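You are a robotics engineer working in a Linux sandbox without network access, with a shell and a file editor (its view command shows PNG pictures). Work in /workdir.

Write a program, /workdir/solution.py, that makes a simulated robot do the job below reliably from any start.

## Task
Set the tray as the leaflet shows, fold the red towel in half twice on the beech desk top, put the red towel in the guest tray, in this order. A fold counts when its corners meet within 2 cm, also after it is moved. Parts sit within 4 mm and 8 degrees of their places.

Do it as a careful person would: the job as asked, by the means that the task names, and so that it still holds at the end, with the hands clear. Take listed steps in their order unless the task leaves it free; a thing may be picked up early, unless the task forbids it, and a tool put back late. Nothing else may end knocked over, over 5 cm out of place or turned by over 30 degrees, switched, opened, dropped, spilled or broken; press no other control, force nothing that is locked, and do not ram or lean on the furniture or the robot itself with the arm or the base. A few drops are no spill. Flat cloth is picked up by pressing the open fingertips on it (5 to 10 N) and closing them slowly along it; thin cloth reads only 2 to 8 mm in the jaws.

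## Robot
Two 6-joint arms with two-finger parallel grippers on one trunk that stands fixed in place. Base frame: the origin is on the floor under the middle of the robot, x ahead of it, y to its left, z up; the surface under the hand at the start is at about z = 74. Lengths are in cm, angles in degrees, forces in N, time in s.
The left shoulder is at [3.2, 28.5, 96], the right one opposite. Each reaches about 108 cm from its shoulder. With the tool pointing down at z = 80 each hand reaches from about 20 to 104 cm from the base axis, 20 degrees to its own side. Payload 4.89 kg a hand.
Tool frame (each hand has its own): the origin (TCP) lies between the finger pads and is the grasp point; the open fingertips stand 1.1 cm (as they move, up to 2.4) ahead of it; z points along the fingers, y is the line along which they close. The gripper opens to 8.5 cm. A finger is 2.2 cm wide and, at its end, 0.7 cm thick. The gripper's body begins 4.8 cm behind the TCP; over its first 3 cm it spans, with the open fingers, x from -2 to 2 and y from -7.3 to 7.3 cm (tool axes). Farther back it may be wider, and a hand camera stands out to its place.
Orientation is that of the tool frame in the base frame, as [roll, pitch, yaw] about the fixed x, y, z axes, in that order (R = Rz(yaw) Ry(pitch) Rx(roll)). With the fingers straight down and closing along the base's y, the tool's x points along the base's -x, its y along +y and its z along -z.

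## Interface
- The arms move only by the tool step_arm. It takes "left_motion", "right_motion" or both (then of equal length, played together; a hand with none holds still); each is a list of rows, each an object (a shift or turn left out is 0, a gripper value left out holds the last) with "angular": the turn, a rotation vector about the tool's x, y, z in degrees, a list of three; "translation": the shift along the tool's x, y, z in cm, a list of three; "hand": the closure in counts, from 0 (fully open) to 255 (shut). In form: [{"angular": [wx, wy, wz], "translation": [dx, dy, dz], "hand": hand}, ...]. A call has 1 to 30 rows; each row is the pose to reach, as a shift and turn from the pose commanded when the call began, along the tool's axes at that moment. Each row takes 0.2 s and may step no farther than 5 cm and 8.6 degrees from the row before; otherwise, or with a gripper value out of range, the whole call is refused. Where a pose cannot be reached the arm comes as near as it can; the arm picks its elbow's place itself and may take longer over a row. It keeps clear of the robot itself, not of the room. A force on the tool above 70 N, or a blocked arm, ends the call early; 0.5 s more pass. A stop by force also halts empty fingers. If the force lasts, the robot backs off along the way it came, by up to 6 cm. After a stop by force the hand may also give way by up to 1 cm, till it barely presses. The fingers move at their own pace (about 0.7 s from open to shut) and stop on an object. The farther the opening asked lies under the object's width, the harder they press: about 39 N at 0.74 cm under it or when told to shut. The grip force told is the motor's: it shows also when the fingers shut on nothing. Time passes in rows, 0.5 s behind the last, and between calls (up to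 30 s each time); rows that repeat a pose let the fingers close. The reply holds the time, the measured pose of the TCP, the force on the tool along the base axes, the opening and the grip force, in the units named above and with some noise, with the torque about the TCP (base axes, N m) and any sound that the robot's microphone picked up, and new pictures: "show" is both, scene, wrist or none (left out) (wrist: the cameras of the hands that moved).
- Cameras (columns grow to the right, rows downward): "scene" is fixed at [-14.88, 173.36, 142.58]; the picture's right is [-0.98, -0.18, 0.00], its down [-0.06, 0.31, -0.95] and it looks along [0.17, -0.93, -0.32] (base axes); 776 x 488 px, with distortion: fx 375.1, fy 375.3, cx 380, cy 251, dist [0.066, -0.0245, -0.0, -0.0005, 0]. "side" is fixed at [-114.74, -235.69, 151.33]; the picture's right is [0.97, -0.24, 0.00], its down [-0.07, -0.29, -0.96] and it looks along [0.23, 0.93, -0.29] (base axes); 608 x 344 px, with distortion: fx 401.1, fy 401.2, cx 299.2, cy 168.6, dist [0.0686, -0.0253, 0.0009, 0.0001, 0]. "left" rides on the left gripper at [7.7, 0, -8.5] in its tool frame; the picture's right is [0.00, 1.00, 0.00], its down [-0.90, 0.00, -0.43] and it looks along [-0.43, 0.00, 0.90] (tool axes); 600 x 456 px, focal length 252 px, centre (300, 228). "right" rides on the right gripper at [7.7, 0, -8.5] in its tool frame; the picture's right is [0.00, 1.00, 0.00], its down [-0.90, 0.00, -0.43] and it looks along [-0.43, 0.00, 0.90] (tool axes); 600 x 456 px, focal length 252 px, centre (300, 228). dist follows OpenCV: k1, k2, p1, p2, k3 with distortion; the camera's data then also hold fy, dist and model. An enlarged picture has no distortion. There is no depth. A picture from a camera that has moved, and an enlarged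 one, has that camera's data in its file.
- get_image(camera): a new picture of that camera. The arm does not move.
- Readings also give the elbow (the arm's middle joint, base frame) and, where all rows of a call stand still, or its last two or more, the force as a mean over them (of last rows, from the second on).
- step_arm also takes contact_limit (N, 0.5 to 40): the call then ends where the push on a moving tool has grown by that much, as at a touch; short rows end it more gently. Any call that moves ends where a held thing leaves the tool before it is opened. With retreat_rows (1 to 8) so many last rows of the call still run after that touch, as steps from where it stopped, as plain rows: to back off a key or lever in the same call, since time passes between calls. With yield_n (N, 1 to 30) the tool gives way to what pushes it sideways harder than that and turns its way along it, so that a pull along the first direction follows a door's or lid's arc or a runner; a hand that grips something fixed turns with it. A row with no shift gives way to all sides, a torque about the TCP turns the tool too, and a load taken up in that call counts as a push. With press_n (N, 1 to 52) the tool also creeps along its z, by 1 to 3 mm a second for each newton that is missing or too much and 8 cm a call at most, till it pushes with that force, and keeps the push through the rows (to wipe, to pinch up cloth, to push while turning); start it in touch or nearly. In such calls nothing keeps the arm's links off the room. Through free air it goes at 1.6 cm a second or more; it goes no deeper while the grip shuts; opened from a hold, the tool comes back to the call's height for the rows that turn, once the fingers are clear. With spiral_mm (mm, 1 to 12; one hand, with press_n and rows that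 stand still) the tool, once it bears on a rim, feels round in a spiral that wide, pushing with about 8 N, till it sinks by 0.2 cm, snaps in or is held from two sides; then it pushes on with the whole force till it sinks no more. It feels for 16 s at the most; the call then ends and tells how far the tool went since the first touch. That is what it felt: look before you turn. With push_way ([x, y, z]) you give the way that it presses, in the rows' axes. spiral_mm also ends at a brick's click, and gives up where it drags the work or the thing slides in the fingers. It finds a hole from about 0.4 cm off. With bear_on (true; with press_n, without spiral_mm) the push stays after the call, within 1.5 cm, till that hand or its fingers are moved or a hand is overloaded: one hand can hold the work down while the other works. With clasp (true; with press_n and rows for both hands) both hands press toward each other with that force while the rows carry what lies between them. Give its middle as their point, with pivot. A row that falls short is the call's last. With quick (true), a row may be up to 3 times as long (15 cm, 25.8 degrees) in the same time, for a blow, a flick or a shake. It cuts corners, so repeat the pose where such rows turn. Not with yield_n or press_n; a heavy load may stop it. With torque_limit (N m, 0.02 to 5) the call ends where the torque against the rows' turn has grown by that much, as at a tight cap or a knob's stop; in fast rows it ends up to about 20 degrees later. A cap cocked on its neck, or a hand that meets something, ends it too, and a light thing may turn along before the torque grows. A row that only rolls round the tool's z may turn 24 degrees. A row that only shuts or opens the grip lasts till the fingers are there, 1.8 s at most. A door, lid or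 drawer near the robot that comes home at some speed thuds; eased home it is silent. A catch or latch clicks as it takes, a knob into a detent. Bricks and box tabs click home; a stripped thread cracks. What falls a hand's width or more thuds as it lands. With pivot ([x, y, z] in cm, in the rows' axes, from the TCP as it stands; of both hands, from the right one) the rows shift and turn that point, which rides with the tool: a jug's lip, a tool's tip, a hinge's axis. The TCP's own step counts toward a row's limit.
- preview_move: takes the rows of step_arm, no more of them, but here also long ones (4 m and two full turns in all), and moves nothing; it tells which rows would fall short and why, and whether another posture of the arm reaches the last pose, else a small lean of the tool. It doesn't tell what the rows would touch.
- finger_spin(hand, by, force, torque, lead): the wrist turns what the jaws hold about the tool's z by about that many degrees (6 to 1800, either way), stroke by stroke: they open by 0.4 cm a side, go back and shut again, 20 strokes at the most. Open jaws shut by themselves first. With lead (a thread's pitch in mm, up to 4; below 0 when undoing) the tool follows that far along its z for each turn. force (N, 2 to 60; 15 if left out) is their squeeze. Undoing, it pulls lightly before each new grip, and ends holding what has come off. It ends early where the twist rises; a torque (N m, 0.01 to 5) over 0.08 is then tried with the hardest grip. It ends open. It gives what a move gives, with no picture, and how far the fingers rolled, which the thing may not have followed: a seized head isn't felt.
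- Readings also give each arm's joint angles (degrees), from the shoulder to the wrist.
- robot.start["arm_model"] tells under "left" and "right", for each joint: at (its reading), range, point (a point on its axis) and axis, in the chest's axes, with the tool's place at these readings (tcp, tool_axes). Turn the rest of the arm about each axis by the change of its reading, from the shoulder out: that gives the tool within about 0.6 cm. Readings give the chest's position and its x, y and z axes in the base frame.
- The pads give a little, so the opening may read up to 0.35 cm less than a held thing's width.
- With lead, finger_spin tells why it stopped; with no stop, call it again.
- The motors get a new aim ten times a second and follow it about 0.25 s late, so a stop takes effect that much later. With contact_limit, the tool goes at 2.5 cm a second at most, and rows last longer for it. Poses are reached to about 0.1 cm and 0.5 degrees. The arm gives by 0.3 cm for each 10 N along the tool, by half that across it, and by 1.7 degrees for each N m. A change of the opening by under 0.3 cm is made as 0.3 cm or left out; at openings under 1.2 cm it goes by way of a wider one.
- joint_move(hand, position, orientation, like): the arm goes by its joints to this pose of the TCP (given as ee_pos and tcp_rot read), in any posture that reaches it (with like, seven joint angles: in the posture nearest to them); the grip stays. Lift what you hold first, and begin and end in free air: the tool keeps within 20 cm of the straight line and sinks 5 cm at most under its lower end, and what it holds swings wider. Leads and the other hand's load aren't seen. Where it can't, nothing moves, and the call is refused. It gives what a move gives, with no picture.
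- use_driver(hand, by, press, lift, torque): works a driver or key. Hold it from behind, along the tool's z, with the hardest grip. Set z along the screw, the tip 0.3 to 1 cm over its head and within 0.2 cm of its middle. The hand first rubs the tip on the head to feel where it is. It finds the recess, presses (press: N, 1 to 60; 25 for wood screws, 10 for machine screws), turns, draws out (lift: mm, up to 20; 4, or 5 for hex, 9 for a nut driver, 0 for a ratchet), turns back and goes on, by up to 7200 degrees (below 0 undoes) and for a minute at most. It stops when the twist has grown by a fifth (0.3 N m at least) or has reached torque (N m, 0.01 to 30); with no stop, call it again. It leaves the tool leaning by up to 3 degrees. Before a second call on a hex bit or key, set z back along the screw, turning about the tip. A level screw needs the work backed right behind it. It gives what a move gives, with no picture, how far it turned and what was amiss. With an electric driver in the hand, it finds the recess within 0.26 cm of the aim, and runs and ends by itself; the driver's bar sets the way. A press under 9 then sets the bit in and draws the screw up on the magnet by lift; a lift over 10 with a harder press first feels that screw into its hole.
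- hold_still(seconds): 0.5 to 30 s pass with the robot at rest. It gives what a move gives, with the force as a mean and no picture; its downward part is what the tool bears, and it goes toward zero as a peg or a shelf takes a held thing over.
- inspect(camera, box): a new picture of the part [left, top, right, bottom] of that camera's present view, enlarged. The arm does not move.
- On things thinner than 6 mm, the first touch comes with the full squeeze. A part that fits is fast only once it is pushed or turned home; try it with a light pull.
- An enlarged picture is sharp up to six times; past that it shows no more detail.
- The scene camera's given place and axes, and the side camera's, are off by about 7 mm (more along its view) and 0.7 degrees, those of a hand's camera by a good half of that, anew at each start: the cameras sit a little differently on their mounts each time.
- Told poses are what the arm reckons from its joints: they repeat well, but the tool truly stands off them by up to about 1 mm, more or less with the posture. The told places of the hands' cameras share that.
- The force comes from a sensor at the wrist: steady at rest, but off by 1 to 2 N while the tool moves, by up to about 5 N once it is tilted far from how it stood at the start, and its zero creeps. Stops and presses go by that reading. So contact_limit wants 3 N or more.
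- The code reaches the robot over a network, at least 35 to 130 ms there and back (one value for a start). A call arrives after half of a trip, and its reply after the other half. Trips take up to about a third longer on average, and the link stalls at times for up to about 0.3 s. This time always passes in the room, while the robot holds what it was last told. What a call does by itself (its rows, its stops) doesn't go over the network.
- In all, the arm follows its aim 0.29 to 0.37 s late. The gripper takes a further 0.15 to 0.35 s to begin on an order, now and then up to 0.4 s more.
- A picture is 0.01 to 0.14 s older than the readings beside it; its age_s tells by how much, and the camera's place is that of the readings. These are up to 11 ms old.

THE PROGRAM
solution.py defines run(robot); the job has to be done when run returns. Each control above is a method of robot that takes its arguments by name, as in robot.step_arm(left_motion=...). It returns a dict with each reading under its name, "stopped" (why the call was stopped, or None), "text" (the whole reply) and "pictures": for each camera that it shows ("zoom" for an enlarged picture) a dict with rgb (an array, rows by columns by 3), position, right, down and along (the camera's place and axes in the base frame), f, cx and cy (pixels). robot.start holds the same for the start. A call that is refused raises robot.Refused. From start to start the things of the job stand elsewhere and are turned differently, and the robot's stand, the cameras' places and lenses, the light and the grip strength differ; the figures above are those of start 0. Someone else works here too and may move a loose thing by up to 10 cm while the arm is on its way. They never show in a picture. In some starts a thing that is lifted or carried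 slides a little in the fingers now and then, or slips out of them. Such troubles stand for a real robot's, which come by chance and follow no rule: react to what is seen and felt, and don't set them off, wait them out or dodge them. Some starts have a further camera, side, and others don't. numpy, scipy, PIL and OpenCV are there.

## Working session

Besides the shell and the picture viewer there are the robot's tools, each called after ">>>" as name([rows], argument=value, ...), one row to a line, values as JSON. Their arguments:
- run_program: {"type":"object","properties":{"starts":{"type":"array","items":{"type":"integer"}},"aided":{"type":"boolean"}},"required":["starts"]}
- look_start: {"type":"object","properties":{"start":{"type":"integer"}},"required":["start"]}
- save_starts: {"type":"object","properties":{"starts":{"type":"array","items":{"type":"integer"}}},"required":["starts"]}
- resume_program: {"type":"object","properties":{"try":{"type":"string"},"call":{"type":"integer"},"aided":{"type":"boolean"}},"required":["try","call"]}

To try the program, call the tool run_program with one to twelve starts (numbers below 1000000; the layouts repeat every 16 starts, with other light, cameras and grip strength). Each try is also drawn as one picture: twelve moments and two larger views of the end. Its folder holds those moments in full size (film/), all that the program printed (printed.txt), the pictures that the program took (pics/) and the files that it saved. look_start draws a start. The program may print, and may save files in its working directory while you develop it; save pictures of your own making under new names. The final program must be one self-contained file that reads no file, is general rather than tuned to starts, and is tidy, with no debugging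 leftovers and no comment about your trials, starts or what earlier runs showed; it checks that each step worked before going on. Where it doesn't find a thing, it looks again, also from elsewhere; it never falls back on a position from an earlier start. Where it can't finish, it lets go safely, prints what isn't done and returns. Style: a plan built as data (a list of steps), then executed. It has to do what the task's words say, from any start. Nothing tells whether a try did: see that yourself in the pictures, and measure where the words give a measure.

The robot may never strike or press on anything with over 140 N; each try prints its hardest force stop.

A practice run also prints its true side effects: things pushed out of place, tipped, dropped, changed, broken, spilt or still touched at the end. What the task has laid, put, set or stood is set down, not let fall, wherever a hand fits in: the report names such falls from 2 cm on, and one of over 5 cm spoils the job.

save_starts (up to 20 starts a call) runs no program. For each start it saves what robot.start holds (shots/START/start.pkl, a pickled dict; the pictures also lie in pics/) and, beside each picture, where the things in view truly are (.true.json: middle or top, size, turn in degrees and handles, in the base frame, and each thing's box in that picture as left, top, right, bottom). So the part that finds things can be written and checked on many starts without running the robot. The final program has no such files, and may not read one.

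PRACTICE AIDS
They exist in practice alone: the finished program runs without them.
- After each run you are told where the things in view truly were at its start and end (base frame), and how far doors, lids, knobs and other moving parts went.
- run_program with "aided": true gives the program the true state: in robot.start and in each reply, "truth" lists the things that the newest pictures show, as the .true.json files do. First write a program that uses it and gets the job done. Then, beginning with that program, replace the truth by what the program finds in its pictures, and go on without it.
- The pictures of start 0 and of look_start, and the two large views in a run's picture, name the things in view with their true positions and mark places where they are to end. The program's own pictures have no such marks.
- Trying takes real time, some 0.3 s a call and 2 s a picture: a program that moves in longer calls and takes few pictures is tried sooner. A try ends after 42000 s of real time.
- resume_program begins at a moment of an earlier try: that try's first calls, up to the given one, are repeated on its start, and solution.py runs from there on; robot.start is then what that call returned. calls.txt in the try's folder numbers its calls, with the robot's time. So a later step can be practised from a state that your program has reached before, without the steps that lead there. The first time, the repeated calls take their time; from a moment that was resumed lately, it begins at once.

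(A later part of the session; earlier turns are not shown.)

```bash
cd /workdir && sed -n 1,300p src/g_towel.py
```

```text
# ---------------------------------------------------------------- handling the towel

PINCH_FORCE = 7.0
UPRIGHT = np.zeros(2)
ROLL = {"left": -90.0, "right": 90.0}
OVERHANG = 2.6
LEAST_READING = {1: 0.06, 2: 0.18, 4: 0.35}  # of the jaws' opening, shut on so many layers


def other_hand(hand):
    return HANDS[1 - HANDS.index(hand)]


def work_centre(bench):
    """The middle of the free desk top beside the tray."""
    return np.array([bench.front + 17.0, max(bench.places[BIG_RING][1] + 41.0, 6.0)])


def fingertips(bench, hand):
    pose = bench.arms.pose(hand)
    return (pose[:3] + tip_length(0.0) * axes_of(pose)[:, 2])[:2]


def hand_at(bench, hand, xy, height, yaw):
    return bench.arms.reaching(hand, xy, bench.desk + height, yaw)


def hands_at(bench, grips, height, opening=0.0):
    """Poses for grips {hand: (place, yaw, lean)}.  A hand that stands close behind the other leans back from it."""
    poses, far = {}, None
    for hand in sorted(grips, key=lambda hand: -grips[hand][0][0]):
        xy, yaw, lean = grips[hand]
        if far:
            way = grips[far][0] - xy
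            needed = poses[far][4:] @ unit(way) + 15.0 - 1.5 * (np.linalg.norm(way) - 15.0)
            lean = lean + max(needed, 0.0) * ramp(unit(way)[0], 0.0, 0.5) * unit(way)
        poses[hand], far = bench.arms.reaching(hand, xy, bench.desk + height, yaw, opening, lean), hand
    return poses


def along_path(stations):
    return {hand: [poses[hand] for poses in stations] for hand in stations[0]}


def see_towel(bench, hand, xy, height=0.3):
    """Look down on the towel with one hand, the other out of the way; if need be from other places."""
    for hand, place in ((hand, xy), ("left", (75.0, 32.0)), ("right", (75.0, -32.0)), ("left", (64.0, 0.0))):
        for _ in range(2):
            above, other = bench.within_reach(hand, pose_at(place, bench.desk + 38.0)), other_hand(hand)
            bench.go_both({hand: [bench.raised(hand, 14.0), above], other: [bench.raised(other, 14.0), bench.parked(other)]},
                          opening=OPEN, show="wrist")
            bench.cloth = Cloth(bench, bench.shown(hand), height)
            snapshot(bench, hand, bench.cloth)
            if bench.cloth.is_whole():
                return bench.cloth
            if bench.cloth.share < 0.02:
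                break
            place = bench.cloth.points.mean(axis=0)
    raise Trouble("the towel is not to be seen")


def holds_cloth(bench, hand, layers=1):
    return LEAST_READING[layers] < bench.arms.opening(hand) < 1.8


def check_pinch(bench, hands):
    for hand in hands:
        if not holds_cloth(bench, hand):
            raise Trouble(f"the towel is not in the {hand} hand")


def bear(bench, hands, force, **options):
    """Press the fingertips down till they bear with about this force."""
    for _ in range(4):
        bench.arms.rest(hands, 4, press_n=force, **options)
        if min(bench.arms.force(hand)[2] for hand in hands) > 0.6 * force:
            return
    raise Trouble("the fingers do not bear on the towel")


def touch(bench, grips, opening, force=PINCH_FORCE, **options):
    """Press the open fingertips on the cloth, if it still lies as last seen.  Grips are {hand: (place, yaw, lean)}."""
    bench.go_both(along_path([hands_at(bench, grips, height, opening) for height in (12.0, 0.9)]), opening=opening, show="wrist")
    for hand, (xy, _, _) in grips.items():
        close = Cloth(bench, bench.shown(hand))
        changed = (close.mask != bench.cloth.mask)[close.seen & bench.cloth.seen & within(xy, 10.0)]
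        note('   touch', hand, np.round(xy, 1), 'changed %.2f' % np.mean(changed))
        if changed.sum() > 0.35 * len(changed):
            raise Trouble("the towel has been moved")
    bear(bench, list(grips), force, **options)


def pinch(bench, grips, opening):
    """Gather the cloth between the fingertips into a ridge, and raise it a little."""
    arms, hands = bench.arms, list(grips)
    touch(bench, grips, opening)
    if arms.grip(hands, *np.linspace(opening, 1.3, int(opening))[1:], 0.0, press_n=PINCH_FORCE):
        arms.grip(hands, 1.3, 0.0, press_n=PINCH_FORCE)
    carry(bench, {hand: [shifted(arms.pose(hand), z=3.0)] for hand in hands}, step=2.0)
    note('   pinched', [bench.arms.opening(hand) for hand in hands])


def corner_grip(corner, depth, yaw_near=0.0):
    """The grip across a corner, with the yaw nearest to the one given."""
    return corner.tip + depth * corner.inward, yaw_near + wrap(bearing(corner.inward) - yaw_near, 180.0), UPRIGHT


def carry(bench, paths, step=2.5):
    bench.go_both(paths, step=step, show="wrist")
    check_pinch(bench, paths)


def lift(bench, hands, height=9.0):
    """Raise the open hands.  The robot may stop once for each, where the cloth comes off its fingertips."""
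    paths = {hand: [bench.within_reach(hand, shifted(bench.arms.pose(hand), z=height))] for hand in hands}
    if all(bench.arms.move(paths, step=3.0) for _ in hands):
        bench.go_both(paths, step=3.0)


def let_go(bench, hands, opening=4.5):
    bench.arms.grip(hands, opening / 2, opening)
    lift(bench, hands)


def lay_on_desk(bench, hand):
    """Bring the towel that hangs from this hand over the free desk top, and lay it down there."""
    arms, centre = bench.arms, work_centre(bench)
    yaw = np.clip(arms.pose(hand)[3], -90.0, 90.0)
    way = ((centre, 40.0), (centre + 10.0 * SIDE[hand] * LEFT, 2.5))
    arms.move({hand: [bench.raised(hand, 30.0)] + [hand_at(bench, hand, xy, height, yaw) for xy, height in way]}, step=3.0)
    let_go(bench, [hand])


def level(bench, xy, height, way, lean=75.0, roll=90.0):
    """A pose with the fingers pointing nearly level along this way, one above the other."""
    return tip_pose(xy, bench.desk + height, 0.0, bearing(way) + roll, lean * way)


def opened(pose, opening):
    """The pose at which the lower fingertip stands where it does with the jaws shut at the pose given."""
    _, jaws, along = axes_of(pose).T
    shift = (tip_length(0.0) - tip_length(opening)) * along + np.sign(jaws[2]) * jaws * opening / 2
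    return shifted(pose, shift[:2], shift[2])


def pitched(bench, hand, xy, height, way, pitch, toward):
    """The pose of a hand that pointed level along a way, once the direction "toward" has dipped by this angle."""
    axes = swing(-pitch * toward) @ axes_of(level(bench, xy, 0.0, way, 90.0, ROLL[hand]))
    return pose_of(np.append(xy, bench.desk + height) - tip_length(0.0) * axes[:, 2], axes, ROLL[hand])


def clamp(bench, places, layers):
    """Take the layers that jut out over the desk's edge flat between the jaws.  Places are {hand: (place, way)}.  Returns where."""
    arms = bench.arms

    def before_edge(xy, way, distance):
        return xy + way * (bench.front - distance - FINGER_WIDTH / 2 * abs(way[1]) - xy[0]) / way[0]

    def poses(distance, height, opening, lean=75.0):
        return {hand: opened(level(bench, before_edge(xy, way, distance), height, way, lean, ROLL[hand]), opening)
                for hand, (xy, way) in places.items()}

    bench.go_both(along_path([poses(7.0, 15.0, 5.5, 50.0), poses(5.5, -2.1, 5.5)]), opening=5.5)
    bench.go_both(along_path([poses(0.45, -2.1, 5.5)]), step=2.0, show="wrist")
    bench.go_both(along_path([poses(0.8, -0.4, 5.5)]), step=0.7, show="wrist")
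    arms.grip_moving(poses(0.5, -0.2, 1.3), 5.5, 1.3)
    arms.grip(list(places), 1.3, 0.0, show="wrist")
    note('   clamped', [arms.opening(hand) for hand in places])
    if max(np.linalg.norm(arms.force(hand)) for hand in places) > 12.0:
        raise Trouble("the jaws have caught the desk")
    if not all(holds_cloth(bench, hand, layers) for hand in places):
        bench.farther = min(bench.farther + 0.7, 1.4)
        raise Trouble("the jaws did not close on all layers of the towel")
    bench.farther = 0.0
    return {hand: before_edge(*place, 0.5) for hand, place in places.items()}


def unclamp(bench):
    """Open the right hand's jaws upward and draw the lower finger out from under the cloth."""
    pose = opened(bench.arms.pose("right"), 4.0)
    bench.arms.grip_moving({"right": pose}, 0.9, 4.0, show="wrist")
    along = axes_of(pose)[:, 2]
    back = shifted(pose, -4.0 * along[:2], -4.0 * along[2])
    bench.go("right", back, shifted(back, -3.0 * unit(along[:2]), 9.0), step=1.5, show="wrist")


class Line:
    """The towel hanging between both hands, as from a clothes line."""

    def __init__(self, bench, leans=None):
        left, right = (fingertips(bench, hand) for hand in HANDS)
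        self.bench, self.leans = bench, leans or dict.fromkeys(HANDS, UPRIGHT)
        self.middle, self.width, self.angle = (left + right) / 2, gap(left, right), 90.0 + wrap(bearing(left - right) - 90.0)
        self.twists = {hand: bench.arms.pose(hand)[3] - self.angle for hand in HANDS}
        self.height = 3.0

    def _poses(self, middle, height, angle):
        half = heading(angle) * self.width / 2
        return hands_at(self.bench, {hand: (middle + SIDE[hand] * half, angle + self.twists[hand], self.leans[hand]) for hand in HANDS}, height)

    def go(self, *way, angle=90.0):
        """Carry it through these places (its middle, its height), turned so that it runs at this angle toward the left hand."""
        states = [np.array([*self.middle, self.height, self.angle])]
        for middle, height in way:
            count = int(abs(angle - states[-1][3]) / 15.0) + 1
            states += list(np.linspace(states[-1], [*middle, height, angle], count + 1)[1:])
        carry(self.bench, along_path([self._poses(state[:2], *state[2:]) for state in states[1:]]))
        (self.middle, self.height), self.angle = way[-1], angle

    def stretch(self, most):
        """Draw the hands apart till the cloth pulls, and keep a width that just holds it straight."""
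        arms, more = self.bench.arms, heading(self.angle) * (most - self.width) / 2
        arms.move({hand: [shifted(arms.pose(hand), SIDE[hand] * more)] for hand in HANDS}, step=0.5, contact_limit=3.0)
        check_pinch(self.bench, HANDS)
        self.width = gap(*(fingertips(self.bench, hand) for hand in HANDS)) - 0.7
        note('   stretched to %.1f' % (self.width + 0.7))


# ---------------------------------------------------------------- spreading the towel

FLAT = np.array([TOWEL_SHORT, TOWEL_LONG])
CORNER_DEPTH = 2.6


def pick_corner(bench, hand):
    """The most pointed corner that has room for the hand and lies within its reach."""
    cloth = bench.cloth
    free = bare_wood([cloth.view], bench.desk) | ~cloth.seen | ndimage.binary_dilation(cloth.mask, disc(1.5))
    things = GRID[~ndimage.binary_closing(free, disc(1.0), border_value=1) & (GRID[..., 0] > bench.front + 3.0)]
    middle = cloth.points.mean(axis=0)

    def cost(corner):
        xy, yaw, _ = corner_grip(corner, 3.0)
        room = np.linalg.norm(things - xy, axis=1).min(initial=10.0)
        reach = min(bench.arms.spare_reach(hand, tip_pose(xy, bench.desk, 0.0, yaw)), xy[0] - bench.front - 1.0)
        evenness = cloth.weave(xy, 5.0)[1]
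        return corner.angle - 3.0 * gap(corner.tip, middle) - 80.0 * evenness - 12.0 * room - 15.0 * min(reach, 2.0)

    farthest = cloth.points[np.argmax(np.linalg.norm(cloth.points - middle, axis=1))]
    return min(cloth.corners() or [cloth.corner_at(farthest)], key=cost)


def fetch(bench):
    """Bring the towel over from the right hand's side of the desk."""
    pinch(bench, {"right": (bench.cloth.points.mean(axis=0), 0.0, UPRIGHT)}, 5.0)
    bench.folded = False
    lay_on_desk(bench, "right")


def trail(bench):
    """Lift the towel by a corner with the left hand and draw it out lengthwise on the desk.

    A folded towel is pinched well inside its open corner: there only the uppermost layer comes along.
    """
    (x, y), cloth = work_centre(bench), bench.cloth
    corner = cloth.corner_at(cloth.near_corners()[1]) if bench.folded else pick_corner(bench, "left")
    grip = corner_grip(corner, 6.5 if bench.folded else 2.8)
    pinch(bench, {"left": grip}, 4.8)
    bench.folded = False
    turned = -90.0 if heading(grip[1]) @ corner.inward > 0 else 90.0
    way = (((x - 2.0, y + 6.0), 45.0), ((x - 2.0, y - 24.0), 45.0), ((x - 1.0, y - 14.0), 39.0), ((x, y + 26.0), 2.5))
    carry(bench, {"left": [hand_at(bench, "left", bench.cloth.points.mean(axis=0), 26.0, grip[1])]
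                  + [hand_at(bench, "left", place, height, turned) for place, height in way]}, step=3.3)


def lay_diagonal(bench):
    """Take the far end of the trailed towel too, and lay it down creased along its diagonal."""
    (x, y), front = work_centre(bench), bench.front
    cloth = bench.cloth = Cloth(bench, bench.view_from("right", (x, y - 8.0), 36.0))
    snapshot(bench, "right", cloth)
    lengths = np.linalg.norm(cloth.points - fingertips(bench, "left"), axis=1)
    if lengths.max(initial=0.0) < 24.0:
        raise Trouble("the towel is still bunched up")
    pinch(bench, {"right": corner_grip(cloth.corner_at(cloth.points[np.argmax(lengths)], 6.0), 3.0, 90.0)}, 6.0)
    line = Line(bench)
    line.width, line.twists = line.width - 1.0, {"left": bench.arms.pose("left")[3] - 90.0, "right": 0.0}
    line.go(((x, y), 12.0), ((front + 28.0, y), 25.0))
    line.stretch(44.0)
    line.go(((front + 31.0, y), 23.0), ((front + 26.0, y), 18.0), ((front + 8.0, y), 1.2))
    let_go(bench, HANDS)


def comb(line, reach, height):
    """Lay the hanging towel down away from the robot.  Its tail is drawn over the desk's edge, which leaves it flat."""
    (_, y), front = work_centre(line.bench), line.bench.front
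    line.go(((front - 5.0, y), 28.0))
    line.go(((front - 3.0, y), 22.5), ((front + 12.0, y), 10.0), ((front + reach, y), height))


def lay_flat(bench, corners):
    """Lift a long edge by its left and right corner till the towel hangs open, and lay it down with that edge leading."""
    (left, right), (x, y) = corners, work_centre(bench)
    normal = across(left.tip - right.tip)
    outward = np.sign(normal[0] * (normal @ (left.tip - bench.cloth.points.mean(axis=0))))
    yaws = {hand: 45.0 * SIDE[hand] * outward for hand in HANDS}
    pinch(bench, {hand: corner_grip(corner, CORNER_DEPTH, 0.8 * yaws[hand]) for hand, corner in zip(HANDS, corners)}, 2 * CORNER_DEPTH)
    line = Line(bench)
    line.width, line.twists = min(line.width, 31.0), {hand: yaws[hand] - 90.0 for hand in HANDS}
```

```bash
cd /workdir && sed -n 300,560p src/g_towel.py; cat src/h_plan.py; cat dev/debug.py dev/common.py dev/e_all.py
```

```text
    line.width, line.twists = min(line.width, 31.0), {hand: yaws[hand] - 90.0 for hand in HANDS}
    line.go(((x, y), 14.0), ((x - 8.0 * outward, y), 28.0))
    line.stretch(38.0)
    comb(line, 27.0, 1.0)
    let_go(bench, HANDS, 2 * CORNER_DEPTH)


def lies_open(bench):
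    """Whether the towel lies spread out with a straight long edge toward the robot."""
    cloth = bench.cloth
    if cloth.share < 0.62:
        return False
    left, right = cloth.near_corners()
    middle, along = (left + right) / 2, unit(left - right)
    bow = cloth.span(-across(along), along, middle @ along - 6.0, middle @ along + 6.0)[0] + middle @ across(along)
    ahead, aside = middle - (bench.front, work_centre(bench)[1])
    note('   open? share %.2f' % cloth.share, left.round(1), right.round(1), 'length %.1f bow %.1f' % (gap(left, right), bow), round(cloth.box.skew, 1))
    return (abs(gap(left, right) - TOWEL_LONG) < 2.5 and abs(bow) < 3.0 and abs(bearing(along) - 90.0) < 15.0
            and abs(cloth.box.skew) < 15.0 and -3.0 < ahead < 14.0 and abs(aside) < 12.0)


def spread_towel(bench):
    """Open the towel out, each time from the edge that lies best."""
    lays = 0
    see_towel(bench, "left", bench.cloth.box.centre if bench.cloth else work_centre(bench) + 18.0 * LEFT)
    for _ in range(7):
        if lies_open(bench):
            return
        corners = lays < 2 and not bench.folded and bench.cloth.free_edge()
        lays = lays + 1 if corners else 0
        if corners:
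            lay_flat(bench, corners)
        elif bench.cloth.box.centre[1] < work_centre(bench)[1] - 18.0:
            fetch(bench)
        else:
            trail(bench)
            lay_diagonal(bench)
        see_towel(bench, "left", work_centre(bench), 0.2)


def jut_edge(bench):
    """Press on the towel behind its near corners and push these out over the desk's edge.  Returns where they are then."""
    corners = dict(zip(HANDS, bench.cloth.near_corners()))
    edge = corners["left"] - corners["right"]
    yaw, half = bearing(edge) - 90.0, np.linalg.norm(edge) / 2 + 0.1
    ends = {hand: np.array([bench.front - OVERHANG - bench.farther, work_centre(bench)[1] + SIDE[hand] * half]) for hand in HANDS}
    inset = {hand: np.array([4.7 + bench.farther, -3.4 * SIDE[hand]]) for hand in HANDS}
    touch(bench, {hand: (turned(corners[hand] + inset[hand], corners[hand], yaw), yaw, UPRIGHT) for hand in HANDS}, 4.0)
    bench.go_both({hand: [pose_at(ends[hand] + inset[hand], bench.arms.pose(hand)[2])] for hand in HANDS}, step=1.0, press_n=6.0, show="wrist")
    lift(bench, HANDS)
    return ends


def turn_over(bench):
    """Take the near corners flat in the jaws, which leaves no crease in them, and lay the towel down by them."""
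    arms, ways = bench.arms, {hand: heading(18.0 * SIDE[hand]) for hand in HANDS}
    grips = clamp(bench, {hand: (corner - 1.6 * SIDE[hand] * LEFT, ways[hand]) for hand, corner in jut_edge(bench).items()}, 1)
    rise = ((1.5, 5.0, 25.0), (6.0, 15.0, 50.0), (8.0, 28.0, 80.0))
    carry(bench, {hand: [pitched(bench, hand, grips[hand] + out * AHEAD, height, ways[hand], pitch, AHEAD) for out, height, pitch in rise]
                  for hand in HANDS})
    line = Line(bench, {hand: arms.pose(hand)[4:] for hand in HANDS})
    line.height, line.width = 28.0, line.width - 0.5
    line.stretch(line.width + 5.0)
    comb(line, 27.5, 0.4)
    arms.grip_moving({hand: shifted(arms.pose(hand), 1.25 * AHEAD, 0.2) for hand in HANDS}, 0.9, 2.5, show="wrist")
    bench.go_both({hand: [bench.within_reach(hand, shifted(arms.pose(hand), 2.2 * AHEAD, z)) for z in (0.0, 8.0)] for hand in HANDS}, step=1.5, show="wrist")
    see_towel(bench, "left", work_centre(bench), 0.2)


def lies_flat(bench):
    cloth = bench.cloth
    note('   flat? share %.2f' % cloth.share, cloth.box.size.round(1), 'short', cloth.shortfalls(FLAT).round(1))
    return lies_open(bench) and cloth.shortfalls(FLAT).max() < 1.2


def smooth_towel(bench):
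    """Turn the towel over till no corner is turned in any more."""
    for _ in range(3):
        turn_over(bench)
        if lies_flat(bench) or not lies_open(bench):
            return


# ---------------------------------------------------------------- folding the towel

HALVED = np.array([19.5, TOWEL_SHORT])
QUARTERED = np.array([19.6, 13.5])
COMPARTMENT = np.array([24.4, 19.8])
SKEW = 12.0
JUT = 3.1  # how far the corners of several layers are to jut out over the desk's edge


def crease_ends(cloth, inset):
    """The near and the far end of the line that halves the towel between its left and its right edge."""
    away, left = cloth.box.axes
    ends = []
    for side in (-1.0, 1.0):
        middle = cloth.beside(1, side, 1.5, 4.5).mean()
        ends.append(middle * left + (cloth.span(side * away, left, middle - 2.5, middle + 2.5)[1] - inset) * side * away)
    return ends


def fold_once(bench):
    """Lift the towel by its middle line, so that its halves hang side by side, and lay it down over the desk's edge.

    It is laid askew, so that the left pair of corners juts out over the edge where the jaws can get under it.
    """
    near, far = crease_ends(bench.cloth, 1.6)
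    yaw, way, angle = bearing(far - near), heading(SKEW), 90.0 + SKEW
    pinch(bench, {"left": (far, yaw, UPRIGHT), "right": (near, yaw, UPRIGHT)}, 5.0)
    line = Line(bench)
    line.width -= 0.3
    line.go((line.middle, TOWEL_LONG / 2), angle=line.angle)
    line.stretch(line.width + 4.0)
    end = np.array([bench.front - JUT, work_centre(bench)[1] + 11.0]) + 18.0 * way - TOWEL_SHORT / 2 * across(way)
    line.go((end - 27.0 * way, 21.0), angle=angle)
    line.go(*((end - back * way, height) for back, height in ((26.0, 13.5), (19.0, 11.0), (4.0, 2.5), (0.0, 0.7))), angle=angle)
    let_go(bench, HANDS, 4.0)
    bench.folded = True
    see_towel(bench, "right", work_centre(bench) - 6.0 * AHEAD, 0.4)


def lies_folded(cloth, size, slack):
    """Whether an even layer lies uppermost, and the outline is this large at both sides and at the near edge."""
    sizes = np.array([*(np.ptp(cloth.beside(0, side)) for side in (1.0, -1.0)), np.ptp(cloth.beside(1, -1.0))])
    note('   folded? share %.3f' % cloth.share, cloth.box.centre.round(1), cloth.box.size.round(1), round(cloth.box.skew, 1), sizes.round(1), 'even %.2f' % cloth.weave(cloth.box.centre, 25.0)[1])
    return np.abs(sizes - size[[0, 0, 1]]).max() < slack and cloth.weave(cloth.box.centre, 25.0)[1] > 0.43


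def is_halved(bench):
    return lies_folded(bench.cloth, HALVED, 1.5)


def slide(bench, xy, crest, shift, turn, height):
    """Press on the crest of a crease, which ties the layers together, and slide and turn the towel by it."""
    note('   slide', xy.round(1), np.round(shift, 1), round(turn, 1))
    centre = turned(bench.cloth.box.centre, xy, turn) + shift
    touch(bench, {"right": (xy, wrap(bearing(crest) + 45.0, 180.0) + 45.0, UPRIGHT)}, 7.5)
    pose = bench.arms.pose("right")
    bench.go("right", pose_at(pose[:2] + shift, pose[2], pose[3] + turn, pose[4:]), step=0.8, press_n=6.0)
    see_towel(bench, "right", centre, height)


def jut_pair(bench):
    """Turn the halved towel till its left pair of corners juts out as far as the jaws need."""
    for _ in range(3):
        box = bench.cloth.box
        missing = bench.cloth.near_corners()[0][0] - bench.front + JUT + bench.farther
        note('   overhang %.2f' % (JUT + bench.farther - missing))
        if -0.9 < missing < 0.6:
            return
        turn = np.clip(box.skew + 3.2 * missing, 7.0, 21.0) - box.skew
        slide(bench, box.corner((1.0, 0.0), 2.0), box.axes[1], np.clip(2.0 * missing, -5.0, 5.0) * box.axes[1], turn, 0.4)
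    raise Trouble("the towel's corners do not jut out over the desk's edge")


def fold_twice(bench):
    """Turn the left half over onto the right: its corners in the right hand's jaws, its far end in the left hand's."""
    jut_pair(bench)
    arms, cloth = bench.arms, bench.cloth
    (away, left), yaw = cloth.box.axes, cloth.box.skew
    near_right, near_left = cloth.beside(1, -1.0, 0.7, 3.5)[0], cloth.beside(1, -1.0, 2.5, 5.5)[1]
    far, (far_right, far_left) = cloth.beside(0, 1.0, 3.0, 8.0)[1] - 3.5, cloth.beside(1, 1.0, 2.5, 5.5)
    start = clamp(bench, {"right": ((near_left - 1.6) * left, away)}, 2)["right"]
    end = start + (near_right + 1.6 - start @ left) * left + 0.8 * away
    touch(bench, {"left": (far * away + (far_left - 1.3) * left, yaw, 2.0 * left)}, 4.0)
    arms.grip_moving({"left": shifted(arms.pose("left"), -1.35 * left)}, 4.0, 1.3, press_n=PINCH_FORCE)
    arms.grip(["left"], 1.3, 0.0, press_n=PINCH_FORCE)
    far_start, far_end = fingertips(bench, "left"), (far + 0.4) * away + (far_right + 5.4) * left

    def arc(share):
        over, up, low = (1 - np.cos(np.pi * share)) / 2, np.sin(np.pi * share), 0.3 + 0.9 * share
        return {"right": level(bench, start + over * (end - start), low + 9.7 * up, away, 75.0 - 15.0 * share, 90.0 - 180.0 * share),
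                "left": hand_at(bench, "left", far_start + over * (far_end - far_start), low + 7.7 * up, yaw)}

    for shares in np.split(np.linspace(0.125, 1.0, 8), 2):
        carry(bench, along_path([arc(share) for share in shares]))
    arms.grip_moving({"left": shifted(arms.pose("left"), -1.5 * left, 0.3)}, 0.9, 3.0)
    bench.go("left", *(bench.within_reach("left", shifted(arms.pose("left"), -1.5 * left, z)) for z in (2.5, 6.0)), step=1.5, show="wrist")
    holder = {"left": (far * away + (far_right + 7.0) * left, yaw, UPRIGHT)}
    bench.go("left", *(hands_at(bench, holder, height, 3.0)["left"] for height in (7.0, 1.3)), step=2.5)
    bear(bench, ["left"], 5.0, bear_on=True, show="wrist")
    unclamp(bench)
    lift(bench, ["left"])
    see_towel(bench, "right", end + 8.0 * away + 5.0 * left, 0.8)


def is_quartered(bench):
    return lies_folded(bench.cloth, QUARTERED, 1.7)


# ---------------------------------------------------------------- laying the towel in the tray

def find_tray(bench):
    """The middle of the tray's towel compartment, as the last view of the towel shows it."""
    view, grid = bench.cloth.view, plane(WORK_X, WORK_Y, bench.desk + 1.8)
    guess = bench.rings() - 18.1 * AHEAD
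    dark = np.where(view.sees(grid), 1.0 - sample(view.colour("wood"), view.project(grid)), 0.5).astype(np.float32)
    x, y = np.meshgrid(np.arange(-60, 61) * CELL, np.arange(-60, 61) * CELL, indexing="ij")
    outside = np.maximum(-x - 12.85, np.abs(y) - 10.5)
    kernel = np.where((np.abs(outside) < 1.3) & (x < 10.0), -np.sign(outside), 0.0)
    score = cv2.filter2D(dark, -1, (kernel / np.sum(kernel > 0)).astype(np.float32)) * within(guess, 12.0)
    centre = GRID[np.unravel_index(np.argmax(score), score.shape)]
    note('   tray', centre, 'guess', guess.round(1), 'score %.2f' % score.max())
    if score.max() < 0.5:
        bench.cloth.view = bench.view_from("right", guess, 38.0)
        return None
    for shape in RINGS + PARTS:
        bench.places[shape] = bench.places[shape] + np.append(centre - guess, 0.0)
    return centre


def see_tray(bench):
    for _ in range(2):
        centre = find_tray(bench)
        if centre is not None:
            return centre
    raise Trouble("the tray is not to be seen")


def jut_stack(bench):
    """Slide the folded towel square to the desk's edge, till its stack of corners juts out over it."""
    for _ in range(4):
        box, goal = bench.cloth.box, bench.front - JUT - bench.farther
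        stack = bench.cloth.near_corners()[1] + 1.8 * box.axes[1]
        note('   overhang %.2f' % (bench.front - stack[0]))
        if -0.6 < stack[0] - goal < 0.55 and abs(box.skew) < 10.0:
            return stack
        xy, turn = box.corner((1.0, 1.0), (8.0, 2.3)), -box.skew - 2.0
        slide(bench, xy, box.axes[0], (goal - 0.2 - turned(stack, xy, turn)[0]) * AHEAD, turn, 0.8)
    raise Trouble("the towel's corners do not jut out over the desk's edge")


def stow_towel(bench):
    """Take all four corners in the jaws, so that they stay together, and lay the towel down in the tray."""
    stack = jut_stack(bench)
    box, tray = bench.cloth.box, see_tray(bench)
    start = clamp(bench, {"right": (stack, box.axes[0])}, 4)["right"]
    lever = box.axes @ (box.corner((1.0, 0.0), QUARTERED[0] / 2) - start)
    way, end = unit(lever), tray - lever
    hang = way @ (lever + QUARTERED / 2) + 0.5

    def pose(xy, height, pitch, ahead=AHEAD):
        return pitched(bench, "right", xy, height, ahead, pitch, turned(way, UPRIGHT, bearing(ahead)))

    rise = ((1.5, 5.0, 25.0), (6.0, 13.0, 45.0), (11.0, hang + 3.0, 65.0))
    descent = ((hang - 3.0, hang + 0.5, 65.0), (0.5 * hang, 0.78 * hang, 58.0), (2.8, 7.5, 52.0), (0.0, 2.1, 50.0))
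    carry(bench, {"right": [pose(start + out * way @ box.axes, height, pitch, box.axes[0]) for out, height, pitch in rise]
                  + [pose(end + (hang - 2.0) * way, hang + 3.5, 65.0)]})
    carry(bench, {"right": [pose(end + out * way, height, pitch) for out, height, pitch in descent]}, step=2.0)
    unclamp(bench)
    see_towel(bench, "right", tray, 1.3)


def is_stowed(bench):
    reach = np.abs(bench.cloth.points - see_tray(bench)).max(axis=0)
    note('   stowed?', reach)
    return lies_folded(bench.cloth, QUARTERED, 3.0) and np.all(reach < COMPARTMENT / 2 + 0.8)


# ---------------------------------------------------------------- the plan

@dataclass(frozen=True)
class Step:
    """One step of the job.  A step on the towel has a test that tells from the last look at it whether its result holds."""

    name: str
    action: Callable
    holds: Optional[Callable] = None


LEAFLET = (Seat(CUP, BIG_RING, 0.0), Seat(STRAINER, CUP, 3.2), Seat(LID, STRAINER, 4.3), Seat(POT, SMALL_RING, 0.0, -45.0))

PLAN = [
    Step("find the tea things", survey),
    *(Step(f"set the {seat.part.name} in the {seat.base.name}", partial(set_part, seat=seat)) for seat in LEAFLET),
    Step("spread the towel out", spread_towel, lies_open),
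    Step("smooth its corners", smooth_towel, lies_flat),
    Step("fold it in half", fold_once, is_halved),
    Step("fold it in half again", fold_twice, is_quartered),
    Step("lay it in the tray", stow_towel, is_stowed),
]
SETBACKS = 8


def free_hands(bench):
    """Set down what the hands hold, and take them clear."""
    arms = bench.arms
    if arms.holds_part("right"):
        let_down(bench)
    aloft = [hand for hand in HANDS if holds_cloth(bench, hand) and arms.pose(hand)[2] > bench.desk + 7.0][:1]
    for hand in reversed(HANDS):
        if hand not in aloft:
            arms.grip([hand], max(arms.opening(hand), 5.0))
            along = axes_of(arms.pose(hand))[:, 2]
            back = bench.within_reach(hand, shifted(arms.pose(hand), -5.0 * along[:2], -5.0 * along[2]))
            high = bench.within_reach(hand, shifted(back, z=max(bench.desk + 18.0 - back[2], 0.0)))
            arms.move({hand: [back, high, bench.parked(hand)]}, step=3.5)
    for hand in aloft:
        lay_on_desk(bench, hand)


def step_to_repeat(bench, index):
    """After a setback: the last step up to this one that can start from the towel as it now lies."""
    if PLAN[index - 1].holds and PLAN[index].holds:
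        see_towel(bench, "right", bench.cloth.box.centre, 0.5)
        while PLAN[index - 1].holds and not PLAN[index - 1].holds(bench):
            index -= 1
    return index


def run(robot):
    bench, index, setbacks, shaken = Bench(robot), 0, 0, False
    while index < len(PLAN) and setbacks <= SETBACKS:
        try:
            if shaken:
                free_hands(bench)
                index, shaken = step_to_repeat(bench, index), False
            step = PLAN[index]
            note('STEP', step.name)
            step.action(bench)
            if step.holds and not step.holds(bench):
                raise Trouble("the towel does not lie as it should")
            dump(bench)
            index += 1
        except (Trouble, robot.Refused) as trouble:
            print(f"setback in '{PLAN[index].name}': {trouble}")
            note('SETBACK', trouble)
            setbacks, shaken = setbacks + 1, True
    if index < len(PLAN):
        print("not done:", "; ".join(step.name for step in PLAN[index:]))
        free_hands(bench)
import time, pickle, os
def truth(r):
    t=r.get('truth') or []
    if isinstance(t,dict): t=t.get('things',t)
    return {(x['name']+('_top' if 'top' in x else '')):x for x in t}
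class Spy:
    """Logs every call to log.txt and keeps every reply that has pictures."""
    def __init__(s,robot):
        s.robot=robot; s.start=robot.start; s.Refused=robot.Refused; s.n=0; s.t0=time.time(); s.f=open('log.txt','a'); s.truth=truth(robot.start)
        Spy.me=s
    def note(s,*a):
        print(*a,file=s.f,flush=True)
    def __getattr__(s,name):
        def call(**k):
            r=getattr(s.robot,name)(**k); s.n+=1
            line='#%d %.0fs %s'%(s.n,time.time()-s.t0,name)
            if 't' in r: line+=' t=%.1f'%r['t']
            for h in HANDS:
                if h+'_motion' in k and h+'_ee_pos' in r:
                    line+=' | %s%d %s %s F%s o%.2f g%.0f'%(h[0],len(k[h+'_motion']),r[h+'_ee_pos'],r[h+'_tcp_rot'],r[h+'_force'],r[h+'_opening'],r[h+'_grasp_force'])
            line+=' '+' '.join('%s=%s'%(a,b) for a,b in k.items() if 'motion' not in a)
            if r.get('stopped'): line+=' STOP '+r['stopped'][:70]
            extra=[l for l in r['text'].split('\n') if not l.startswith(('t:','left_','right_','chest','left joints','right joints','stopped')) and ' times; ' not in l and l.strip()]
            if extra: line+=' TEXT '+' / '.join(extra)[:300]
            s.note(line)
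            if r.get('pictures'):
                pickle.dump(r,open('reply_%03d.pkl'%s.n,'wb'))
                T=truth(r); s.truth.update(T)
                t=T.get('red towel')
                if t and (t['own_corners']!=getattr(s,'was',None)):
                    s.was=t['own_corners']; s.note('      towel',t['own_corners'],t['lies_open'],t['top_z'])
            return r
        return call
def note(*a): Spy.me.note(*a)
def dump(bench):
    pickle.dump(dict(desk=bench.desk,places={s.name:p for s,p in bench.places.items()},cams={h:(c.mount,c.tint) for h,c in bench.cameras.items()},wood=bench.wood,front=bench.front),open('state.pkl','wb'))
def resume(robot,d):
    bench=Bench.__new__(Bench); st=pickle.load(open(d+'/state.pkl','rb'))
    if 'arm_model' not in robot.start:
        s0=pickle.load(open('/workdir/shots/0/start.pkl','rb')); robot.start=dict(s0,**robot.start)
    bench.__init__(robot); bench.desk=st['desk']; bench.wood=st['wood']
    bench.front=st.get('front',57.3)
    for h,(m,t) in st['cams'].items(): bench.cameras[h].mount=m; bench.cameras[h].tint=t
    bench.places={s:st['places'][s.name] for s in PARTS+RINGS}; bench.seated=list(PARTS); dump(bench)
    return bench
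def corners(): return np.array(Spy.me.truth['red towel']['own_corners'])
def snapshot(bench,hand,cloth):
    if cloth.share<0.02: return
    v=cloth.view; px=v.project(np.column_stack([cloth.points,np.full(len(cloth.points),bench.desk)])); lo,hi=px.min(0)-20,px.max(0)+20
    c=(lo+hi)/2; h=max((hi-lo)[0]/2,(hi-lo)[1]/2*600/456); h=np.array([h,h*456/600]); c=np.clip(c,h,v.size-h)
    try: bench.robot.inspect(camera=hand,box=[int(x) for x in (*(c-h),*(c+h))])
    except Exception as e: note('zoom',e)
    if 'red towel' in Spy.me.truth:
        C=corners(); d=np.linalg.norm(C[:,None]-C[None],axis=-1); note('   TRUTH',str(C.tolist()).replace(' ',''),'sides %.1f %.1f / %.1f %.1f diag %.1f %.1f all %.2f'%(d[0,1],d[2,3],d[0,3],d[1,2],d[0,2],d[1,3],d.max()))
SETBACKS=4
_run=run
_spread=spread_towel
class Enough(Exception): pass
def spread_once(bench):
    if bench.folded and not REDO: raise Enough()
    _spread(bench)
REDO=False
PLAN=[Step(s.name,spread_once,s.holds) if s.action is _spread else s for s in PLAN]
def run(robot):
    try: _run(Spy(robot))
    except Enough: print('stopped instead of spreading again')
```

```bash
cd /workdir && cat dev/rep2.sh; sh dev/rep2.sh 036_start52 036_start58 036_start59 036_start61 2>&1 | cut -c1-220; ls runs/036_start58 | head -30
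```

```text
# rep2.sh RUN_start [from] : compact story
for d in "$@"; do echo "== $d"; sed -n "/STEP ${FROM:-smooth}/,\$p" /workdir/runs/$d/log.txt | grep -E "inspect|TRUTH|STEP|SETBACK|pinched|stretched|clamped|folded|flat\?|overhang|slide|stowed" | uniq | sed -E 's/ [0-9]+s inspect.*//; s/TRUTH \[\[.*\]\] sides//; s/ diag / d /; s/np.float[0-9]+//g; s/  +/ /g; s/\[ /[/g; s/ \]/]/g; s/^ //; s/share //; s/stretched to/str/' | cut -c1-100 | tr '\n' '|' | sed 's/|STEP/\nSTEP/g' | cut -c1-${W:-900} | head -${N:-40}; echo; done
== 036_start52
STEP smooth its corners|clamped [0.19, 0.19]|str 38.4|#118|27.5 27.3 / 39.4 39.0 d 47.8 48.0 all 47.99|flat? 1.00 [27.3 38.9] short [-0.4 0.5 0.5 0.]
STEP fold it in half|pinched [0.23, 0.23]|str 24.8|#131|27.8 27.5 / 0.4 1.5 d 27.2 28.0 all 27.98|folded? 0.490 [66.5 5.7] [19.4 27.] 11.5 [19.5 19.1 27.3] even 0.65
STEP fold it in half again|overhang 3.00|clamped [0.27]|#152|1.9 1.3 / 0.2 0.8 d 1.3 1.9 all 1.93|folded? 0.242 [68.5 -0.7] [19.2 13.5] 14.8 [19.4 19.4 13.5] even 0.59
STEP lay it in the tray|overhang -2.92|slide [68.9 4.] [-3.1 -0.] -16.8|#157|2.3 1.3 / 0.7 0.8 d 1.6 1.9 all 2.29|overhang 2.56|clamped [0.46]|#168|2.5 1.2 / 0.9 0.9 d 1.8 1.9 all 2.49|stowed? [11. 8.25]|folded? 0.232 [7

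== 036_start58
STEP smooth its corners|clamped [0.21, 0.21]|str 38.5|#110|27.4 27.4 / 39.1 39.6 d 48.3 47.7 all 48.26|flat? 1.00 [27.2 39.2] short [0.6 -0. 0.3 0.2]
STEP fold it in half|pinched [0.23, 0.23]|str 24.6|#122|27.6 27.8 / 1.2 1.1 d 28.6 26.9 all 28.56|folded? 0.508 [66.6 5.6] [19.6 27.7] 12.3 [19.5 19.4 28.3] even 0.64
STEP fold it in half again|overhang 3.10|clamped [0.29]|#143|1.7 0.6 / 1.0 0.8 d 1.4 0.7 all 1.74|folded? 0.243 [68.2 -1.3] [19.2 13.5] 12.2 [19.6 19. 13.7] even 0.66
STEP lay it in the tray|overhang -2.93|slide [68.8 3.3] [-3.6 -0.] -14.2|#148|0.7 0.6 / 0.8 0.8 d 1.0 0.8 all 1.00|overhang 2.16|slide [66. 3.5] [-0.5 -0.] -3.8|#153|1.0 0.8 / 0.9 0.8 d 1.2 1.0 all 1.24|overhang 2.59|cla
STEP spread the towel out|

== 036_start59
STEP smooth its corners|clamped [0.2, 0.2]|str 38.4|#150|26.8 27.7 / 39.1 39.4 d 48.0 47.6 all 47.96|flat? 0.99 [27.1 38.8] short [0.1 0.6 0.2 0.4]
STEP fold it in half|pinched [0.24, 0.24]|str 24.4|#162|27.6 27.9 / 0.8 0.5 d 28.0 27.5 all 27.99|folded? 0.504 [66.8 5.6] [19.6 27.5] 12.0 [19.8 19.4 27.6] even 0.66
STEP fold it in half again|overhang 3.48|clamped [0.28]|#183|1.0 1.0 / 0.2 0.4 d 0.9 0.9 all 1.00|folded? 0.250 [68.1 -0.8] [19.3 13.7] 16.5 [19.6 19.2 13.6] even 0.62
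STEP lay it in the tray|overhang -2.99|slide [68.4 4.] [-2.7 -0.] -18.5|#188|0.8 0.9 / 0.4 0.4 d 0.7 0.8 all 0.94|overhang 2.25|slide [66. 3.8] [-0.3 -0.] -4.2|#193|1.2 1.2 / 0.5 0.5 d 1.1 1.2 all 1.24|overhang 2.70|clam

== 036_start61
STEP smooth its corners|clamped [0.21, 0.21]|str 38.2|#116|27.5 26.6 / 39.4 38.6 d 47.6 47.3 all 47.64|flat? 0.99 [27.1 39.] short [0.2 1. 0.6 0.2]
STEP fold it in half|pinched [0.25, 0.25]|str 24.6|#128|27.6 26.6 / 0.6 1.4 d 27.2 27.0 all 27.62|folded? 0.491 [66.3 5.7] [19.4 27.1] 11.0 [19.7 19.1 27.] even 0.65
STEP fold it in half again|overhang 3.24|clamped [0.29]|#149|0.9 0.6 / 0.2 0.7 d 0.7 0.8 all 0.93|folded? 0.240 [68.1 -1.3] [19.3 13.2] 7.7 [19.4 19.1 13.3] even 0.66
STEP lay it in the tray|overhang -2.41|slide [69.1 3.2] [-4. -0.] -9.7|#154|1.0 0.6 / 0.2 0.5 d 0.7 0.8 all 1.00|overhang 1.44|slide [65.9 3.4] [-0.6 -0.] -7.7|#159|1.2 0.5 / 0.3 0.6 d 0.7 0.9 all 1.19|overhang 1.91|slid
STEP lay it in the tray|overhang 2.70|clamped [0.51]|#186|1.8 0.8 / 0.5 0.6 d 1.3 1.4 all 1.85|stowed? [10.5 8.75]|folded? 0.222 [73.1 -34.5] [18. 12.6] 5.9 [20.1 16.8 14.2] even 0.58|

calls.txt
film.png
log.txt
printed.txt
reply_001.pkl
reply_006.pkl
reply_007.pkl
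reply_008.pkl
reply_010.pkl
reply_011.pkl
reply_013.pkl
reply_015.pkl
reply_018.pkl
reply_019.pkl
reply_022.pkl
reply_023.pkl
reply_025.pkl
reply_027.pkl
reply_028.pkl
reply_029.pkl
reply_031.pkl
reply_034.pkl
reply_035.pkl
reply_039.pkl
reply_040.pkl
reply_042.pkl
reply_045.pkl
reply_046.pkl
reply_049.pkl
reply_050.pkl
```

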